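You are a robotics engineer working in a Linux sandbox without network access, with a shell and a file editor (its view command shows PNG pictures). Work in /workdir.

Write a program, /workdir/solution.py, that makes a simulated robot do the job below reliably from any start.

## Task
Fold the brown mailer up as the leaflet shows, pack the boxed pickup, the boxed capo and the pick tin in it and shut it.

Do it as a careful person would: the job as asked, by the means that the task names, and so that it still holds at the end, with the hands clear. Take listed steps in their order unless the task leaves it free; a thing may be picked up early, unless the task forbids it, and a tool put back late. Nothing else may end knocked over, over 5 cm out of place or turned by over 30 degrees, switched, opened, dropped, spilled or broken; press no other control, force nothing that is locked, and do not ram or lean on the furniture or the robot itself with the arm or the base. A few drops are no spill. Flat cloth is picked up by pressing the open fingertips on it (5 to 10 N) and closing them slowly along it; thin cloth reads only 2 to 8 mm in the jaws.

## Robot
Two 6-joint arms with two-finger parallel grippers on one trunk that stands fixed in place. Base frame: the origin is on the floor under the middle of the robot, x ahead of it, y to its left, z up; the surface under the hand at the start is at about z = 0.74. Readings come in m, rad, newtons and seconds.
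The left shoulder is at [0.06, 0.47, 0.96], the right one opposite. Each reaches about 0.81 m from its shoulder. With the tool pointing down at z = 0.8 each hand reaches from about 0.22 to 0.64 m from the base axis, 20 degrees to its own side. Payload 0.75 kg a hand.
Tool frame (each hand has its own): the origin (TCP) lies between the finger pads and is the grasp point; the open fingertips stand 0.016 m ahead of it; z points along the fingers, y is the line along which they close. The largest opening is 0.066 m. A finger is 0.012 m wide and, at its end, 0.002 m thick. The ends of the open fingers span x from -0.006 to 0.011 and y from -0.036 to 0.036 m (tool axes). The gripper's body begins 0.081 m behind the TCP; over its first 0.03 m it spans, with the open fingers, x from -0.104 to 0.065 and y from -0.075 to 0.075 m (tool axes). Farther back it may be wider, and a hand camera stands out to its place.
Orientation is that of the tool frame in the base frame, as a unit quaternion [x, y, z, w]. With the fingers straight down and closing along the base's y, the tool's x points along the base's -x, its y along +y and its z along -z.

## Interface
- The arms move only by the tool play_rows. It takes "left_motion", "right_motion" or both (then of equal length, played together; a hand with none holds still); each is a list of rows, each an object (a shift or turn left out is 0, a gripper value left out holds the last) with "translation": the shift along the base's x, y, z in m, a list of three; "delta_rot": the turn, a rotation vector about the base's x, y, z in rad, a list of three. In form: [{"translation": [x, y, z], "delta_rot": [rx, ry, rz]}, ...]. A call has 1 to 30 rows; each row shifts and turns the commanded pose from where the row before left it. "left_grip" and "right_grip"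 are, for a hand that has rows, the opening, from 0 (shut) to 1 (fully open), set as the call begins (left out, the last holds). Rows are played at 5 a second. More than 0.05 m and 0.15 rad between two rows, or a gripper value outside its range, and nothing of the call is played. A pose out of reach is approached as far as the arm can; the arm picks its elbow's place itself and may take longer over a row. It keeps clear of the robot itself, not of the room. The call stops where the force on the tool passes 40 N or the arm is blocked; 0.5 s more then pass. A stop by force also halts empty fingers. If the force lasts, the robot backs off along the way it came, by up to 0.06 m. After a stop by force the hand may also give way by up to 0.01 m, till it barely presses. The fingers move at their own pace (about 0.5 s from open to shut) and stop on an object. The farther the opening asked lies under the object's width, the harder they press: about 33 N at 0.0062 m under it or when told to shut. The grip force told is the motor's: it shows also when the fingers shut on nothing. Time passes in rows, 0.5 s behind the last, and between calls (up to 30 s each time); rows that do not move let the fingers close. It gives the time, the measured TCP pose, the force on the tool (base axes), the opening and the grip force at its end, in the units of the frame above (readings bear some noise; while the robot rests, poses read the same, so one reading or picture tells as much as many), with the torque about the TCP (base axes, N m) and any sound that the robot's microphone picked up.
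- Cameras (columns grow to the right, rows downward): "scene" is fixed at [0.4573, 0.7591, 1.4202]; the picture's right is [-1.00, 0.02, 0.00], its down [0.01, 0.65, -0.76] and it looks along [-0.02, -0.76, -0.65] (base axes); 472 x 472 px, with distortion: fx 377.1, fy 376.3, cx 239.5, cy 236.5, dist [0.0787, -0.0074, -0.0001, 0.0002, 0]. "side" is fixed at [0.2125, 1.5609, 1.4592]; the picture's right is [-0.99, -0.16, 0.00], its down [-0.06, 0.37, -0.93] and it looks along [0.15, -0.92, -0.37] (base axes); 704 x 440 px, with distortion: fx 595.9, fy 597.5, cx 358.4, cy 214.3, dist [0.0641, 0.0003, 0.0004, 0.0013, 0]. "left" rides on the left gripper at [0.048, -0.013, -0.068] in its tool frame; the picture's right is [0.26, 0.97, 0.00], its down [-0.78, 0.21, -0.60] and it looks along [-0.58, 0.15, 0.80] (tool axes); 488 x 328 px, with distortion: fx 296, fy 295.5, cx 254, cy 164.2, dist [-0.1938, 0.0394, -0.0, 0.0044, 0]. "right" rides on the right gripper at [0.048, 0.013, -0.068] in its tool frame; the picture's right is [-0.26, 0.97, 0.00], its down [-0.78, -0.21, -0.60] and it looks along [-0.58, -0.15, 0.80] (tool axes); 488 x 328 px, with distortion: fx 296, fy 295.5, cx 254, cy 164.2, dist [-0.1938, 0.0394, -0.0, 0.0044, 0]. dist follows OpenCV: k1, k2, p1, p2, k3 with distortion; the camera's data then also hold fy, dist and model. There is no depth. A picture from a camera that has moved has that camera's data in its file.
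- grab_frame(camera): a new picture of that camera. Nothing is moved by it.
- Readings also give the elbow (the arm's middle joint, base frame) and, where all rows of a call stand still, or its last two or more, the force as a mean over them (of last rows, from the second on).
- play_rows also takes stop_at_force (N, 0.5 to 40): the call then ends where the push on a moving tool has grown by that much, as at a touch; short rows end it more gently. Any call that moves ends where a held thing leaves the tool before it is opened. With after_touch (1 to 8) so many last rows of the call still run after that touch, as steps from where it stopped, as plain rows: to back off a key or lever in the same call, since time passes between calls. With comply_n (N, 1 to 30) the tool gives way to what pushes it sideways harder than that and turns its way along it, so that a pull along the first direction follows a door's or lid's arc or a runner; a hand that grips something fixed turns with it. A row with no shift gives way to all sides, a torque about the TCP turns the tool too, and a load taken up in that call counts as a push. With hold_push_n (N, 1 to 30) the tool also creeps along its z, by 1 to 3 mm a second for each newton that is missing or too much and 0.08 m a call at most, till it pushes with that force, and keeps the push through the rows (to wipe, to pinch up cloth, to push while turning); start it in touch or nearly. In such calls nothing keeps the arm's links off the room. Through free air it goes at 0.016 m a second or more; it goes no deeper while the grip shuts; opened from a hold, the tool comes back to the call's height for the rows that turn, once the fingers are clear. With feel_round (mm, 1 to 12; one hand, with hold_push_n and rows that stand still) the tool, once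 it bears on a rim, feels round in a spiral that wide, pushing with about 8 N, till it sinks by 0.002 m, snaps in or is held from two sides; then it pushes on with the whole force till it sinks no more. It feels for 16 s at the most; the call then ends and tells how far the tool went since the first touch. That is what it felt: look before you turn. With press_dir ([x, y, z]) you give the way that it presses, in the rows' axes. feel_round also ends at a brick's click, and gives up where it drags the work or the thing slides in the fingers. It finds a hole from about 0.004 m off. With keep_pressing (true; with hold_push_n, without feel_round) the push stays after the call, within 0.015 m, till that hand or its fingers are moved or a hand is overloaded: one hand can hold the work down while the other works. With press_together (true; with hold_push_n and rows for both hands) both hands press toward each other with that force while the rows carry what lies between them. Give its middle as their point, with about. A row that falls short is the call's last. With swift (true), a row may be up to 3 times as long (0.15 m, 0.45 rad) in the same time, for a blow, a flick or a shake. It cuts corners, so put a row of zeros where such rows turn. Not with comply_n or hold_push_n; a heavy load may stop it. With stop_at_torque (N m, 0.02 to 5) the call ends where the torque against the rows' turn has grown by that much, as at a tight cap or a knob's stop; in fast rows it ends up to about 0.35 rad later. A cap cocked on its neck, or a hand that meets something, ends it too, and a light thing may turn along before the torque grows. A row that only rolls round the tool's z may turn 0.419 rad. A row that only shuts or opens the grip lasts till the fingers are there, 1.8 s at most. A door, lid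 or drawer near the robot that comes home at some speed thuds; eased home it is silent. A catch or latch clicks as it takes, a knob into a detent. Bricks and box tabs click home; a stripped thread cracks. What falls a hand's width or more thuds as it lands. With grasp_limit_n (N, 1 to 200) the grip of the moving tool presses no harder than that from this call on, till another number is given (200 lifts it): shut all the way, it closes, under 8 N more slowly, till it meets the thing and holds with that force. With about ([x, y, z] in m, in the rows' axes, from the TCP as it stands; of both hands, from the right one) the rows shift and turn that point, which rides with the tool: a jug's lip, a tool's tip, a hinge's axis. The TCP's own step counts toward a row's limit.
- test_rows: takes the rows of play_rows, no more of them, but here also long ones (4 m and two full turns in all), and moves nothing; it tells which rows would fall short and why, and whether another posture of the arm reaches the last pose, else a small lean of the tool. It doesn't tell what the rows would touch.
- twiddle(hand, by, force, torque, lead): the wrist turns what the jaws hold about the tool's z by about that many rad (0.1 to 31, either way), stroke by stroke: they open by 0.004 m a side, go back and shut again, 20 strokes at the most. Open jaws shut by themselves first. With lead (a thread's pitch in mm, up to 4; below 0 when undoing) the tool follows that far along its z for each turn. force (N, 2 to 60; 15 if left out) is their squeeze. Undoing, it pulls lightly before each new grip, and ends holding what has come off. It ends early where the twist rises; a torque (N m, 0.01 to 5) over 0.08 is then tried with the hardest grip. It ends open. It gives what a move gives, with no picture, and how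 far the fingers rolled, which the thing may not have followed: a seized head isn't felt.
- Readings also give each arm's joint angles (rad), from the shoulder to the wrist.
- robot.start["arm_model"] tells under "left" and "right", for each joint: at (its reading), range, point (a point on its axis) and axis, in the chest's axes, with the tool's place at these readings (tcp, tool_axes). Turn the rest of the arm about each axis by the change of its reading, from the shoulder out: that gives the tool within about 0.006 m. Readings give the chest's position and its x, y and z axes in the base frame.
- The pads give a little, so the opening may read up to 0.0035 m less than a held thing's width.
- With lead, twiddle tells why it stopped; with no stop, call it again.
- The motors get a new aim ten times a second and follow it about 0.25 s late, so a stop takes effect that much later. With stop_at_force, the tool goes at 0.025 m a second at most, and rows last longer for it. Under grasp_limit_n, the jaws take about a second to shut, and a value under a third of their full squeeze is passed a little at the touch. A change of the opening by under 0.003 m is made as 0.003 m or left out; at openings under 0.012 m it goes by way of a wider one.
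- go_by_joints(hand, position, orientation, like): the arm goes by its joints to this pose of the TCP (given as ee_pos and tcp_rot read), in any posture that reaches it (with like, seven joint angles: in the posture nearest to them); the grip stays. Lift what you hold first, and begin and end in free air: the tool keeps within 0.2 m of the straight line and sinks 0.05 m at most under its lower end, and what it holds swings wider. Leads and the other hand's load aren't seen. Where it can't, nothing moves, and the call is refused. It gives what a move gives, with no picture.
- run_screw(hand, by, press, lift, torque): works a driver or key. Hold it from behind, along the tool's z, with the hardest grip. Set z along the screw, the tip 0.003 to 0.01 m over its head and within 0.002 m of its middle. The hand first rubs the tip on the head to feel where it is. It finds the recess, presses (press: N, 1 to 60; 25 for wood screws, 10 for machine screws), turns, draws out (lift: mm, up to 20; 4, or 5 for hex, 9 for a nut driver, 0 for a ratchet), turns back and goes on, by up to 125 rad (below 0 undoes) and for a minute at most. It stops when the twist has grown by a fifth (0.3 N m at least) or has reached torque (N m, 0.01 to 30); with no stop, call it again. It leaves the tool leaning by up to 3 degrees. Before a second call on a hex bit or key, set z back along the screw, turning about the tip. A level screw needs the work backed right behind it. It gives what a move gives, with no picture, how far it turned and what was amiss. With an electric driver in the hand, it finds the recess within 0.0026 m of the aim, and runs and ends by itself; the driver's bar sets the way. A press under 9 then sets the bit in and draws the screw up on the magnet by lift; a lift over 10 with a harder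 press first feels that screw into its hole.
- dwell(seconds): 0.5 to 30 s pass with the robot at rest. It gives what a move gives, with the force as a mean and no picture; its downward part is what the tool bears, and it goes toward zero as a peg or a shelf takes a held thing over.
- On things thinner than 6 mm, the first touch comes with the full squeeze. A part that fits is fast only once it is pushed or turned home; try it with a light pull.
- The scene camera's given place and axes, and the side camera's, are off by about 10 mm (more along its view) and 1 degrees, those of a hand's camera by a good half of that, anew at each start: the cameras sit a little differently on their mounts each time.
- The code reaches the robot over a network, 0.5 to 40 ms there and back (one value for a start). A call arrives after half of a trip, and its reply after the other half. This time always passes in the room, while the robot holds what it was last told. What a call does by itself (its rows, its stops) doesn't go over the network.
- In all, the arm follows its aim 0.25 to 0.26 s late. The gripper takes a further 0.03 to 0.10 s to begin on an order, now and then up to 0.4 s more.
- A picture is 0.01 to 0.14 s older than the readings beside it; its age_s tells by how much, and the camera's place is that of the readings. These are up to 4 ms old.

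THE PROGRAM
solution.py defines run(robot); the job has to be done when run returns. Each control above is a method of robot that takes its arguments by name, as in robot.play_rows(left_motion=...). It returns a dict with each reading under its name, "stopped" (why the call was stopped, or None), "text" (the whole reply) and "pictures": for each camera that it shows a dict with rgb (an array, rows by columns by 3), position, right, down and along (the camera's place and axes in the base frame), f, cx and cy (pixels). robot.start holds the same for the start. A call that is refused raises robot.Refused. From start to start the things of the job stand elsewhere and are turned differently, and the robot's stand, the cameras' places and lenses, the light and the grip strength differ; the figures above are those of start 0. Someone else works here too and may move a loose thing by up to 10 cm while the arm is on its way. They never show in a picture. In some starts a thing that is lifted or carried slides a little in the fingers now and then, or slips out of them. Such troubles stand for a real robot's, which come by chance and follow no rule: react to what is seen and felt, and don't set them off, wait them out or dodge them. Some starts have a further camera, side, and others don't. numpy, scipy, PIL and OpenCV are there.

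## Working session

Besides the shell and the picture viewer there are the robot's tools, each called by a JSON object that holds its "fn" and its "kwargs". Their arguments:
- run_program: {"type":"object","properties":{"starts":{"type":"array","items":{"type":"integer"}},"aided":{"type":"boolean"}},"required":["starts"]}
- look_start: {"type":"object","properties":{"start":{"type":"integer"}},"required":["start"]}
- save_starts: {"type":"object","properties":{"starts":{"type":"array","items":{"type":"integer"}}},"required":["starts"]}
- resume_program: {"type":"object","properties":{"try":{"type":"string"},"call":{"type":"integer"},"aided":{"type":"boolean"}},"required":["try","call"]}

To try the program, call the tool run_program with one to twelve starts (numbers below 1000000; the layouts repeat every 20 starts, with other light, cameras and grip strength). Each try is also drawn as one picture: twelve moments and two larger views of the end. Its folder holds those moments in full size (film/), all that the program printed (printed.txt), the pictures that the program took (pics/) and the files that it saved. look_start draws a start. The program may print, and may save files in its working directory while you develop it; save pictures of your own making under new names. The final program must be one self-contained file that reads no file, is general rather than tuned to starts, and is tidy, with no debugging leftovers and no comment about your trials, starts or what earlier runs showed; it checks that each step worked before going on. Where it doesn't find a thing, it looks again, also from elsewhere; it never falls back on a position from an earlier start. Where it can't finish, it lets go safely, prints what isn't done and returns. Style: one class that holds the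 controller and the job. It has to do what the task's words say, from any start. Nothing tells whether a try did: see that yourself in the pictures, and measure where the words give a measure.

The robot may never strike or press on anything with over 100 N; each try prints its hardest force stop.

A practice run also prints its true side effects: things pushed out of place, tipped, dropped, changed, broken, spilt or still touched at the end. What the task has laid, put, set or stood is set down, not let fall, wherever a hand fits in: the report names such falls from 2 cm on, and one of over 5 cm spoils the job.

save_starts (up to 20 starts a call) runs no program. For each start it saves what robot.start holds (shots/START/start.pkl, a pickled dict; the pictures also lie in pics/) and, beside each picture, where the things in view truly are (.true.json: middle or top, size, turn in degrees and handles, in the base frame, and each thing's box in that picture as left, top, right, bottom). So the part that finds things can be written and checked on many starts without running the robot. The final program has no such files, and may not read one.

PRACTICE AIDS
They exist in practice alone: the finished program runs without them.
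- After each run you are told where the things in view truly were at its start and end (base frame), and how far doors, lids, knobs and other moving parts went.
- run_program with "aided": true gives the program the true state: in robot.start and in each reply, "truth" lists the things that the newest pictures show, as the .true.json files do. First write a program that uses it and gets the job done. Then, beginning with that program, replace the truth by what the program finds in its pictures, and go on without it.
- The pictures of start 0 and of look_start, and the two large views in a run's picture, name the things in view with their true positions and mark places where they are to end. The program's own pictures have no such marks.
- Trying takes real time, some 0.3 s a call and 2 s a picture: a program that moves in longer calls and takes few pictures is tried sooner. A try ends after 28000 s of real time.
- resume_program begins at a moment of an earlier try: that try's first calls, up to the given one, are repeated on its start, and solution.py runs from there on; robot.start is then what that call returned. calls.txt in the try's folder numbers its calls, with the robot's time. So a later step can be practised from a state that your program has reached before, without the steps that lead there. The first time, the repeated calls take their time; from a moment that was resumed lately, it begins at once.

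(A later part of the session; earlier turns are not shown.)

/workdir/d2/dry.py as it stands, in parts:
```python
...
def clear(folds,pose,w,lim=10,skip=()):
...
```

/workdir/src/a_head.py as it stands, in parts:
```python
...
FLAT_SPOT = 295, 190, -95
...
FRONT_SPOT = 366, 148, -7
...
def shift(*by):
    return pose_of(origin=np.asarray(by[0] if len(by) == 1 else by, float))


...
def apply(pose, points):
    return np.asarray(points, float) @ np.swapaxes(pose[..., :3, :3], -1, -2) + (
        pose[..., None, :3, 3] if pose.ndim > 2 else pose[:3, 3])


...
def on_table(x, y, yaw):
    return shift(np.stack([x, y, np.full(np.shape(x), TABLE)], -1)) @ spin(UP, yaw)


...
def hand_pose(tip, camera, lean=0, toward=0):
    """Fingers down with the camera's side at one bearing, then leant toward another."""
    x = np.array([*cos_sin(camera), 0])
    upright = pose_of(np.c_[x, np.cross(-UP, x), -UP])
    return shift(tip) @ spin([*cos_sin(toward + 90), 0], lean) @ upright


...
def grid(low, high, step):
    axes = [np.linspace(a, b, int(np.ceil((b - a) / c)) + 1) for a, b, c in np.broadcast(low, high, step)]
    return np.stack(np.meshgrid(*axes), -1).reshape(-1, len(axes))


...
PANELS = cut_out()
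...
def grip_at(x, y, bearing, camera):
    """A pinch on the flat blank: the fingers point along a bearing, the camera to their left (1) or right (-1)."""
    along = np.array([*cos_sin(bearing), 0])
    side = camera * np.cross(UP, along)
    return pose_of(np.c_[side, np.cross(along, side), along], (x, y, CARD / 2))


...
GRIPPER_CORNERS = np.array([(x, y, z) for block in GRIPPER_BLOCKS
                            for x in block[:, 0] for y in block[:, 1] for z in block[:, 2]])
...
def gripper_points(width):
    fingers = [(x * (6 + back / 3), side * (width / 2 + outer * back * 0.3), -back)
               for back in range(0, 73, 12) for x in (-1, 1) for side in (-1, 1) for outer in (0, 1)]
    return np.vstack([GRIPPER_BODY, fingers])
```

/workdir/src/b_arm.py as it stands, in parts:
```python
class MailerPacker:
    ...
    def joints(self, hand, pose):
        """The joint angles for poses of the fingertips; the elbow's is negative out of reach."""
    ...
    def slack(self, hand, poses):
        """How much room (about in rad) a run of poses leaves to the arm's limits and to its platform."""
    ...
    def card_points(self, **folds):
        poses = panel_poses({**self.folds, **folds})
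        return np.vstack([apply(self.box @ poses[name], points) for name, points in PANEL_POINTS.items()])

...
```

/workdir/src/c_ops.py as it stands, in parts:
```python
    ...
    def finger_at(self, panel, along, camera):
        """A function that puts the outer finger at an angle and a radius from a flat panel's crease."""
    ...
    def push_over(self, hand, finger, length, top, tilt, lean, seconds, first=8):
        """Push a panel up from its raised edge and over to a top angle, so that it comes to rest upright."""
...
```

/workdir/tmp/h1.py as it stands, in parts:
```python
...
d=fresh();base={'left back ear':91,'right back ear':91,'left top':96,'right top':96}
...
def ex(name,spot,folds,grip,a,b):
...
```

```bash
cd /workdir; cat > tmp/h4.py <<'E'
import sys;sys.path.insert(0,'/workdir/tmp')
import h1
from h1 import *
g=grip_at(-128,86,-44,-1)
h1.ways=grid((20,-40,0,0,270),(80,-20,345,40,420),(20,10,15,10,15));h1.P0=np.array([hand_pose((x,y,3),*t) for x,y,*t in h1.ways]);h1.ok0=apply(h1.P0,GRIPPER_CORNERS)[...,2].min(1)>15
ex('A',FLAT_SPOT,base,g,0,80)
ex('A',np.add(FLAT_SPOT,(15,15,5)),base,g,0,80)
ex('A',np.add(FLAT_SPOT,(-15,15,-5)),base,g,0,80)
d.folds.update(dict.fromkeys(PANELS,0));d.folds.update(base);d.box=on_table(*FRONT_SPOT);d.folds['back']=44
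for x0 in (62,):
 for cam in (-90,):
  f=d.finger_at('front',(x0,0),cam);d.goal['right']=f(2.5,59,42);d.rec.clear();d.w['right']=36
  d.push_over('right',f,69.1,160,42,42,15);RP=np.array([r['goal']['right'] for r in d.rec]);print(x0,'rslack',d.slack('right',RP), d.joints('right',RP).min(0),d.joints('right',RP).max(0))
  A=np.vstack([apply(p,gripper_points(36)) for p in RP[::3]])
  C=np.vstack([d.card_points(front=a,back=b) for a in range(0,165,15) for b in(36,50)]);C=C[C[:,2]>752]
  ways=grid((-70,22,0,0,0),(-40,30,345,30,345),(10,4,15,5,15))
  P=d.box@np.array([hand_pose((x,y,3),*t) for x,y,*t in ways]);s=d.slack('left',np.stack([P,shift(0,0,40)@P],1));i=np.flatnonzero((s>.08)&(apply(P,GRIPPER_CORNERS)[...,2].min(1)>755))
  Q=apply(P[i],G0);dc=cKDTree(C).query(Q,distance_upper_bound=30)[0];da=np.minimum(cKDTree(A).query(Q,distance_upper_bound=45)[0].min(1),45)
  dc=np.minimum(np.minimum(dc[:,body].min(1),dc[:,~body].min(1)+8),30);sc=np.minimum(dc*1.6,da)+20*np.minimum(s[i],.15)-ways[i,1]*.2+ways[i,0]*.03
  for k in np.argsort(-sc)[:6]:print('    ',ways[i[k]],'card %.0f arm %.0f slack %.2f'%(dc[k],da[k],s[i[k]]))
E
python3 tmp/h4.py
```

```text
A (295, 190, -95) 0 80 lslack 0.18 916
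     [ 80. -30.  75.  10. 390.] card 9 arm 37 slack 0.07
     [ 80. -40.  75.  10. 405.] card 10 arm 34 slack 0.03
     [ 80. -40.  75.  10. 390.] card 8 arm 36 slack 0.06
A [310 205 -90] 0 80 lslack 0.22 1108
     [ 40. -20.   0.  30. 345.] card 12 arm 18 slack 0.03
     [ 80. -20. 165.  20. 375.] card 9 arm 45 slack 0.12
     [ 60. -20. 225.  20. 330.] card 11 arm 43 slack 0.04
A [ 280  205 -100] 0 80 lslack 0.13 186
     [ 40. -20.  90.  30. 390.] card 4 arm 33 slack 0.03
     [ 80. -20.  75.  40. 405.] card 1 arm 45 slack 0.15
     [ 80. -20. 285.  40. 405.] card 1 arm 45 slack 0.14
62 rslack 0.0760389143060394 [ 0.8 -0.5  0.6  0.2  0.5  0. ] [ 0.9 -0.2  1.2  1.1  1.   0.9]
     [-70.  22.   0.  10.  15.] card 20 arm 30 slack 0.10
     [-70.  26.   0.  10.  15.] card 20 arm 30 slack 0.10
     [-70.  22.   0.  10.   0.] card 20 arm 29 slack 0.11
     [-70.  22.   0.  10.  30.] card 18 arm 31 slack 0.09
     [-70.  26.   0.  10.   0.] card 20 arm 29 slack 0.11
     [-70.  30.   0.  10.   0.] card 20 arm 30 slack 0.11
```

```bash
cd /workdir; ls; wc -l src/*.py d2/*.py; cat mk.sh; cat tmp/ed.py
```

```text
d2
dev
go.sh
mk.sh
pics
runs
shots
solution.py
src
src_bak1
src_bak2
start0
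tmp
   149 src/a2_sight.py
   218 src/a_head.py
   347 src/b2_see.py
   248 src/b_arm.py
   363 src/c_ops.py
   285 src/d_job.py
    10 d2/ang.py
    88 d2/devsub.py
    86 d2/dry.py
    18 d2/ident.py
    62 d2/j1.py
    30 d2/j2.py
     8 d2/j3.py
     8 d2/lg.py
    62 d2/opt.py
    20 d2/sheet.py
    13 d2/tt.py
    35 d2/vl.py
  2050 total
(cat src/a_head.py src/a2_sight.py src/b_arm.py src/b2_see.py src/c_ops.py src/d_job.py d2/devsub.py; echo "$1") > solution.py
def sub(f,a,b,n=1):
    s=open(f).read();assert a in s,(f,a);open(f,'w').write(s.replace(a,b) if n==0 else s.replace(a,b,n))
def between(f,a,b,new):
    s=open(f).read();i=s.index(a);j=s.index(b,i) if b else len(s);open(f,'w').write(s[:i]+new+s[j:])
H,S,A,B,C,J,D='src/a_head.py','src/a2_sight.py','src/b_arm.py','src/b2_see.py','src/c_ops.py','src/d_job.py','d2/devsub.py'
```

```bash
cd /workdir; cat src/a_head.py
```

```text
"""Fold a roll-end mailer from its flat blank, pack three goods in it and shut it.

Lengths are in mm and angles in degrees, but joint angles in rad. A pose is a 4 x 4 matrix; a hand's
pose has the tool's axes and its origin between the fingertips. The mailer's frame lies on the table
under the middle of its floor, with y toward the lid.
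"""
import functools
import itertools
import re

import cv2
import numpy as np
from scipy.ndimage import map_coordinates
from scipy.optimize import least_squares
from scipy.spatial import cKDTree
from scipy.spatial.transform import Rotation

X, Y, UP = np.eye(3)
HANDS = ('left', 'right')
SIDE = {'left': -1, 'right': 1}
OTHER = {'left': 'right', 'right': 'left'}
TABLE = 740.0
OPEN = 66.0
PACK_SLANT = 19
SHUT_SLANT = 12
BOARD = 9.0
TRIES = 4

# Where the mailer has to lie for the hands to reach each part of it: x, y and turn.
FLAT_SPOT = 295, 190, -95
TURNING_SPOT = 345, 160, -55
FRONT_SPOT = 366, 148, -7
RIGHT_EAR_SPOT = 325, 190, -76
RIGHT_WALL_SPOT = 398, 158, -52
LEFT_EAR_SPOT = 405, 152, -72
LEFT_WALL_SPOT = 400, 150, -101
PACK_SPOT = 358, 92, -12
SHUT_SPOT = 352, 140, -85
DRAG_POINTS = ((-70, 0), (205, 0)), ((-140, 0), (130, 95)), ((-140, 30), (120, 190)), ((-130, 95), (130, -95))

# The goods: size, tint (the logarithms of red and of blue over green, and their spread) and place along the mailer.
GOODS = {'boxed pickup': ((100, 45, 22), ((-0.12, 0.34), 0.24), 3),
         'boxed capo': ((85, 36, 18), ((-0.46, -0.15), 0.2), 53.5),
         'pick tin': ((60, 42, 16), ((0.1, -0.78), 0.3), -50.5)}
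GOODS_AREAS = (390, -200), (500, -130), (310, -260), (330, -70), (460, -280), (360, 80), (390, -200)


class Trouble(Exception):
    """A step did not work."""


def unit(v):
    v = np.asarray(v, float)
    return v / np.linalg.norm(v, axis=-1, keepdims=True)


def cos_sin(angle):
    return np.cos(np.radians(angle)), np.sin(np.radians(angle))


def pose_of(rot=np.eye(3), origin=(0, 0, 0)):
    shape = np.broadcast_shapes(np.shape(rot)[:-2], np.shape(origin)[:-1])
    pose = np.zeros(shape + (4, 4))
    pose[..., :3, :3], pose[..., :3, 3], pose[..., 3, 3] = rot, origin, 1
    return pose


def shift(*by):
    return pose_of(origin=np.asarray(by[0] if len(by) == 1 else by, float))


def spin(axis, angle, about=(0, 0, 0)):
    """The turn by an angle about a line."""
    c, s = cos_sin(np.asarray(angle)[..., None, None])
    cross = np.cross(np.eye(3), unit(axis))
    rot = np.eye(3) + s * cross + (1 - c) * cross @ cross
    return pose_of(rot, np.asarray(about, float) - rot @ np.asarray(about, float))


def apply(pose, points):
    return np.asarray(points, float) @ np.swapaxes(pose[..., :3, :3], -1, -2) + (
        pose[..., None, :3, 3] if pose.ndim > 2 else pose[:3, 3])


def inverse(pose):
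    return np.linalg.inv(pose)


def turn_between(a, b):
    return Rotation.from_matrix(b[:3, :3] @ a[:3, :3].T).as_rotvec()


def blend(a, b, part):
    rot = Rotation.from_rotvec(turn_between(a, b) * part).as_matrix() @ a[:3, :3]
    return pose_of(rot, a[:3, 3] + part * (b[:3, 3] - a[:3, 3]))


def on_table(x, y, yaw):
    return shift(np.stack([x, y, np.full(np.shape(x), TABLE)], -1)) @ spin(UP, yaw)


def spot_of(pose):
    return np.array([pose[0, 3], pose[1, 3], np.degrees(np.arctan2(pose[1, 0], pose[0, 0]))])


def hand_pose(tip, camera, lean=0, toward=0):
    """Fingers down with the camera's side at one bearing, then leant toward another."""
    x = np.array([*cos_sin(camera), 0])
    upright = pose_of(np.c_[x, np.cross(-UP, x), -UP])
    return shift(tip) @ spin([*cos_sin(toward + 90), 0], lean) @ upright


# The blank: for each panel its parent, a point of its crease, the way it points and its outline.
def oblong(x0, x1, y0, y1):
    return [(x0, y0), (x1, y0), (x1, y1), (x0, y1)]


def cut_out():
    ear = [(100, 64.3), (153.5, 64.3), (158.5, 69), (158.5, 113), (133, 126), (100, 128.3)]
    wing = [(92.8, 133), (102, 134.5), (112, 138.7), (122, 145.5), (132, 155.5), (143, 169), (153, 183.5),
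            (153, 222.3), (92.8, 243.5)]
    tuck = [(88, 250.2), (87.6, 292), (85.3, 301), (80, 308), (71, 312.3)]
    panels = {
        'floor': (None, (0, 61.6), (0, -1), oblong(-103.2, 103.2, -61.6, 61.6)),
        'front': ('floor', (0, -61.6), (0, -1), oblong(-100, 100, -130.7, -61.6)),
        'back': ('floor', (0, 61.6), (0, 1), oblong(-100, 100, 61.6, 130.5)),
        'lid': ('back', (0, 130.5), (0, 1), oblong(-92.8, 92.8, 130.5, 250.2)),
        'tuck': ('lid', (0, 250.2), (0, 1), tuck + [(-x, y) for x, y in tuck[::-1]])}
    for name, side in SIDE.items():
        for part, parent, crease, outline in (
                ('front ear', 'front', 100, np.multiply(ear, (1, -1))), ('back ear', 'back', 100, ear),
                ('wing', 'lid', 92.8, wing), ('outer', 'floor', 103.2, oblong(103.2, 172.6, -63, 63)),
                ('top', name + ' outer', 172.6, oblong(172.6, 179.1, -58.6, 58.6)),
                ('inner', name + ' top', 179.1, [(179.1, -58.5), (247.3, -56.2), (247.3, 56.2), (179.1, 58.5)])):
            panels[f'{name} {part}'] = parent, (side * crease, 0), (side, 0), np.multiply(outline, (side, 1))
    return panels


def grid(low, high, step):
    axes = [np.linspace(a, b, int(np.ceil((b - a) / c)) + 1) for a, b, c in np.broadcast(low, high, step)]
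    return np.stack(np.meshgrid(*axes), -1).reshape(-1, len(axes))


def fill(outline):
    """Points spread over a panel."""
    outline = np.array(outline, np.float32)
    inside = [p for p in grid(outline.min(0), outline.max(0), 9) if cv2.pointPolygonTest(outline, p, True) > -2]
    return np.c_[inside, np.full(len(inside), CARD / 2)]


def branch(name):
    """The numbers of a panel and of all that hang on it."""
    return [list(PANELS).index(name)] + [number for child in PANELS if PANELS[child][0] == name for number in branch(child)]


BLOCK = grid((-0.5, -0.5, 0), (0.5, 0.5, 1), (0.25, 0.25, 1))
CARD = 3.0
PANELS = cut_out()
BRANCHES = {name: branch(name) for name in PANELS}
PANEL_POINTS = {name: fill(panel[3]) for name, panel in PANELS.items()}


def crease(name, angle):
    """What folding a panel by an angle does to it, in the axes of the flat blank."""
    _, point, way, _ = PANELS[name]
    return spin(np.cross([*way, 0], UP), angle, [*point, CARD / 2])


def panel_poses(folds):
    poses = {None: np.eye(4)}
    for name, (parent, *_) in PANELS.items():
        poses[name] = poses[parent] @ crease(name, folds[name]) if folds.get(name) else poses[parent]
    return poses


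@functools.lru_cache(64)
def stacked_poses(angles):
    poses = panel_poses(dict(zip(PANELS, angles)))
    return np.array([poses[name] for name in PANELS])


def grip_at(x, y, bearing, camera):
    """A pinch on the flat blank: the fingers point along a bearing, the camera to their left (1) or right (-1)."""
    along = np.array([*cos_sin(bearing), 0])
    side = camera * np.cross(UP, along)
    return pose_of(np.c_[side, np.cross(along, side), along], (x, y, CARD / 2))


LOW_EAR_GRIP, MIDDLE_EAR_GRIP, HIGH_EAR_GRIP = grip_at(-132, 96, -8, -1), grip_at(-132, 96, -52, 1), grip_at(-134, 96, -65, 1)

# The arms: waist, shoulder, elbow, forearm roll, wrist pitch and wrist roll.
TCP_TO_TIP = shift(2.5, 0, 16)
WRIST_TO_TOOL = np.array([[0, 0, 1.0], [0, 1, 0], [-1, 0, 0]])
JOINT_STIFFNESS = np.array([75, 265, 227, 14, 37, 14.0]) * 1000
JOINT_SAG = np.array([0, 0.042, 0.021, 0.07, 0.055, 0]) / 1000
JOINT_FRICTION = np.array([0.0028, 0, 0.0073, 0.0027, 0.0034, 0.003])
SHOULDER_FRICTION = 0.03 / 1000
BEYOND_REACH = -0.1
PLATFORM_EDGE, PLATFORM_TOP = 180, 833
GRIPPER_BLOCKS = np.array([((-27, -76, -118), (23, 76, -91)), ((35, -34, -108), (60, 34, -84)),
                           ((-118, -30, -153), (-27, 30, -106)), ((-35, -35, -246), (30, 35, -118))], float)
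GRIPPER_CORNERS = np.array([(x, y, z) for block in GRIPPER_BLOCKS
                            for x in block[:, 0] for y in block[:, 1] for z in block[:, 2]])

GRIPPER_BODY = np.vstack([grid(*block, 18) for block in GRIPPER_BLOCKS])
CLEARANCE = 24
ARM_ERRORS = np.r_[np.radians([1, 1, 1, 2, 2, 1.5]), 8, 8, 8, np.radians([1, 1, 1])]
CAMERA_SHAKE = np.r_[0.7, 0.7, 0.7, np.radians([0.2, 0.2, 0.2])]
EDGE_NOISE = 1.5
SEARCH_SPAN = np.array([132, 168, 49])
BARE_TABLE = (195, -110), (640, 540)
FREE_SPACE = np.array([(1, 0, 530), (1, 0.7, 770)])


def gripper_points(width):
    fingers = [(x * (6 + back / 3), side * (width / 2 + outer * back * 0.3), -back)
               for back in range(0, 73, 12) for x in (-1, 1) for side in (-1, 1) for outer in (0, 1)]
    return np.vstack([GRIPPER_BODY, fingers])
```

```bash
cd /workdir; cat src/d_job.py
```

```text
    # ---- the job

    def lies_at(self, spot, within=(18, 18, 6)):
        return (abs(spot_of(self.box) - spot) < within).all()

    def expect(self, hand, panel, least):
        """Look whether a panel stands at the angle that it should have reached."""
        self.unsure.add(panel)
        self.look(hand)
        if self.folds[panel] < least:
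            raise Trouble(f'the {panel} panel stands at {self.folds[panel]:.0f} degrees')

    def hold_ear(self, grip):
        """Take the mailer by its left back ear; if it has tipped back, set its floor down."""
        if 'left' not in self.pinching:
            self.pinch('left', self.on_panel('left back ear', grip))
            if self.folds['floor'] > 3:
                self.turn('left', 'left back ear', 'floor', 0)

    def bring(self, hand, spot):
        """Carry the mailer to a spot with the hand that pinches it, and look with the other."""
        for _ in range(3):
            if not self.lies_at(spot, (8, 8, 3)):
                self.park(OTHER[hand])
                self.carry(hand, np.array(spot))
            self.look(OTHER[hand])
            if self.lies_at(spot, (12, 12, 4)):
                return
        raise Trouble('the mailer does not come along')

    def bring_by_ear(self, grip, spot):
        if not self.lies_at(spot):
            self.hold_ear(grip)
            self.bring('left', spot)

    def bring_by_wall(self, spot):
        if 'right' not in self.pinching:
            self.hold_wall('right')
        self.bring('right', spot)

    def lay_out(self, within=(18, 18, 6)):
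        """Bring the blank to where both hands reach its flaps."""
        for _ in range(6):
            if self.lies_at(FLAT_SPOT, within):
                return
            if self.folds['left back ear'] > 60:
                self.hold_ear(LOW_EAR_GRIP)
                self.bring('left', FLAT_SPOT)
                self.let_go('left', 30)
            else:
                self.drag(np.array(FLAT_SPOT))
            self.park('right')
            self.look('left')
        if not self.lies_at(FLAT_SPOT):
            raise Trouble('the blank does not slide')

    def survey(self):
        self.calibrate(4)
        self.lay_out((9, 9, 3))
        self.park('right')
        self.calibrate(7)

    def fold_up(self, hand, panel, holder, *how):
        """Fold a flap up from the table, while the other hand holds the blank down."""
        self.lay_out()
        self.park(hand)
        self.hold(OTHER[hand], self.box @ holder, 13)
        self.look(hand)
        if np.linalg.norm((self.box @ holder - self.goal[OTHER[hand]])[:2, 3]) > 14:
            raise Trouble('the blank has moved')
        self.fold_flat(hand, panel, *how)
        self.expect(hand, panel, 78)
        self.let_go(OTHER[hand])

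    def left_back_ear(self):
        self.fold_up('left', 'left back ear', hand_pose((75, 92, CARD), 0, 30, 0), (0, 92), 58.5, 90, 152, 24, 15, 3)

    def right_back_ear(self):
        self.fold_up('right', 'right back ear', hand_pose((-45, 92, CARD), 270, 18, 240), (0, 92), 58.5, -90, 156, 33, 15, 3)

    def left_hook(self):
        self.fold_up('left', 'left top', hand_pose((60, 0, CARD), 0, 30, 0), (0, 0), 74, 90, 170, 20, 5, 2.5)

    def right_hook(self):
        self.fold_up('right', 'right top', hand_pose((-40, 0, CARD), 270, 20, 150), (0, 0), 74, -90, 170, 25, 5, 2.5)

    def raise_back(self, grip, spot, top):
        """Fold the back wall up by its left ear, while the right hand holds the floor down."""
        self.bring_by_ear(grip, spot)
        if 'left' not in self.pinching:
            self.park('left')
        swept = [self.arm_points('left', self.goal['left'], OPEN)]
        for angle in np.linspace(self.folds['back'], top, 4):
            folds = {'floor': 0, 'back': angle}
            swept += [self.card_points(**folds), self.arm_points('left', self.on_panel('left back ear', grip, folds), 46)]
        self.hold_floor(np.vstack(swept))
        if 'left' in self.pinching:
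            self.let_go('left', 30)
        self.folds['floor'] = 0
        self.unsure.add('back')
        self.look('left')
        self.hold_ear(grip)
        self.turn('left', 'left back ear', 'back', top)
        self.peek('back up', 'left')  #DEV

    def lift_front(self):
        """Crease the back a little and lay the back wall flat: that lifts the front for a finger to go under."""
        turned = spot_of(self.box)[2] > -50
        self.raise_back(LOW_EAR_GRIP, FRONT_SPOT if turned else FLAT_SPOT, 30)
        self.turn('left', 'left back ear', 'back', 21)
        self.let_go('right')
        if not turned:
            self.park('right')
            self.carry('left', np.array(TURNING_SPOT))
        self.bring('left', FRONT_SPOT)
        self.turn('left', 'left back ear', 'back', 0)
        self.folds.update(floor=8, back=8)
        self.unsure.add('floor')
        self.look('right')

    def front_wall(self):
        finger, first = self.finger_at('front', (40, 0), -90), max(self.folds['front'] - 25, 0)
        if self.folds['front'] < 10:
            self.lift_front()
        else:
            self.bring_by_ear(LOW_EAR_GRIP, FRONT_SPOT)
        self.travel('right', finger(first + 5, 95, 42, 56), grip=56)
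        self.move('right', finger(first + 2, 85, 42, 56), finger(first + 2.5, 59, 42, 56), step=5)
        self.peek('under', 'right')  #DEV
        if 'left' in self.pinching:
            self.let_go('left', 30)
        self.folds['floor'] = 0
        self.hold('left', self.box @ hand_pose((40, 30, CARD), 180, 40, 100), 9)
        self.unsure.add('front')
        self.move('right', finger(first + 2.5, 59, 42), grip=36, least=3)
        self.push_over('right', finger, 69.1, 160, 42, 42, 15, first + 8)
        self.folds.update({'front': 80, 'left front ear': -12, 'right front ear': -12})
        self.expect('right', 'front', 65)
        self.let_go('left')

    def right_front_ear(self):
        self.raise_back(MIDDLE_EAR_GRIP, FRONT_SPOT, 75)
        self.wait(3)
        self.turn('left', 'left back ear', 'back', 42)
        self.let_go('right')
        self.bring('left', RIGHT_EAR_SPOT)
        self.swing('right', 'right front ear', grip_at(139, -106, 80, 1), 152, 8, {'front': 84})
        self.expect('right', 'right front ear', 70)
        self.bring('left', RIGHT_WALL_SPOT)

    def side_wall(self, hand, raise_slant, roll_slant):
        if self.folds[hand + ' outer'] < 22:
            self.raise_outer(hand, raise_slant)
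            self.expect(hand, hand + ' outer', 22)
        self.roll(hand, roll_slant)

    def right_side(self):
        self.raise_back(HIGH_EAR_GRIP, RIGHT_WALL_SPOT, 97)
        self.folds['back'] = 90
        self.move('left', push=-8 * UP, least=3)
        self.let_go('right')
        self.expect('right', 'back', 84)
        self.side_wall('right', 45, 35)
        self.let_go('left', 30, 80)

    def left_front_ear(self):
        self.bring_by_wall(LEFT_EAR_SPOT)
        self.swing('left', 'left front ear', grip_at(-139, -106, 98, 1), 152, 8, {'front': 86})
        self.expect('left', 'left front ear', 70)

    def left_side(self):
        self.bring_by_wall(LEFT_WALL_SPOT)
        self.side_wall('left', 35, 27)
        for hand in HANDS:
            self.let_go(hand, 30, 70)
        self.park('left')
        self.look('right')

    def pack(self, name):
        if not self.lies_at(PACK_SPOT):
            self.bring_by_wall(PACK_SPOT)
            self.let_go('right', 30, 70)
        self.park('left')
        item, size = self.find_good(name)
        self.pick(name, item, size)
        self.place(name, size)
        place = self.box @ shift(GOODS[name][2], 0, CARD) @ spin(UP, 90)
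        top = apply(place, (BLOCK * size * (0.6, 0.6, 1))[BLOCK[:, 2] > 0])
        view = self.peer(top, (200, 300))
        self.noted_good(view, name, [])  #DEV
        if self.share_of(view, cv2.dilate(self.tinted(view, *GOODS[name][1]), np.ones((15, 15))), top) < 0.5:
            raise Trouble(f'the {name} is not in its place')

    def tuck_flap(self):
        self.look('right')
        if not self.lies_at(SHUT_SPOT):
            self.bring_by_wall(SHUT_SPOT)
            self.let_go('right', 30, 60)
        self.steady('right')
        self.swing('left', 'tuck', grip_at(-68, 288, -20, 1), 112, 5, rest=58)
        self.expect('left', 'tuck', 40)

    def steady(self, hand):
        """Hold the mailer by its front wall, and look with the other hand."""
        if hand not in self.pinching:
            self.park(OTHER[hand])
            self.hold_front(hand, *{'left': (-5, 18), 'right': (25, 28)}[hand])
            self.move(hand, push=-5 * UP, least=2)
            self.look(OTHER[hand])

    def wing(self, hand):
        self.steady(OTHER[hand])
        self.fold_wing(hand)
        self.expect(hand, hand + ' wing', 86)
        self.let_go(OTHER[hand], 30, 32)

    def lid(self):
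        self.park('right')
        self.unsure.add('lid')
        self.look('left')
        self.shut('left')
        self.expect('left', 'lid', 85)

    def steps(self):
        return {
            'finding the blank': self.survey,
            'folding the left back ear': self.left_back_ear,
            'folding the right back ear': self.right_back_ear,
            'creasing the left side wall': self.left_hook,
            'creasing the right side wall': self.right_hook,
            'folding the front wall': self.front_wall,
            'folding the right front ear': self.right_front_ear,
            'rolling the right side wall': self.right_side,
            'folding the left front ear': self.left_front_ear,
            'rolling the left side wall': self.left_side,
            **{f'packing the {name}': functools.partial(self.pack, name) for name in GOODS},
            'folding the tuck flap': self.tuck_flap,
            'folding the left wing': functools.partial(self.wing, 'left'),
            'folding the right wing': functools.partial(self.wing, 'right'),
            'shutting the lid': self.lid}

    def clear_hands(self):
        """Put back what the right hand carries, let go of the mailer and take both hands out of the way."""
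        if self.picked_at is not None and self.width('right') > 12:
            self.travel('right', shift(40 * UP) @ self.picked_at, height=115)
            self.set_down(self.picked_at)
        self.picked_at = None
        for hand in HANDS:
            if self.goal[hand][2, 3] < TABLE + 260:
                self.let_go(hand, min(self.width(hand) + 24, OPEN), 40)
        for hand in HANDS:
            self.park(hand)
        if self.folds['right inner'] < 45 and ('back' in self.unsure or self.folds['back'] > 4):
            self.unsure |= {'floor', 'back'}

    def succeeds(self, what, step):
        """Do a step; after a failure, see how things lie and try it again."""
        for attempt in range(TRIES):
            try:
                if attempt:
                    self.clear_hands()
                    if step != self.survey:
                        self.look('left')
                step()
                return True
            except (Trouble, self.robot.Refused) as trouble:
                print(f'Trouble in {what}: {trouble}.')
                self.troubled(trouble)  #DEV
        return False

    def run(self):
        for hand in HANDS:
            self.go_home(hand)
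        left = self.steps()
        for what, step in self.steps().items():
            if not self.succeeds(what, step):
                break
            del left[what]
        self.succeeds('taking the hands away', self.clear_hands)
        print('Not done: ' + ', '.join(left) + '.' if left else 'The mailer is folded, packed and shut.')


def run(robot):
    MailerPacker(robot).run()
```

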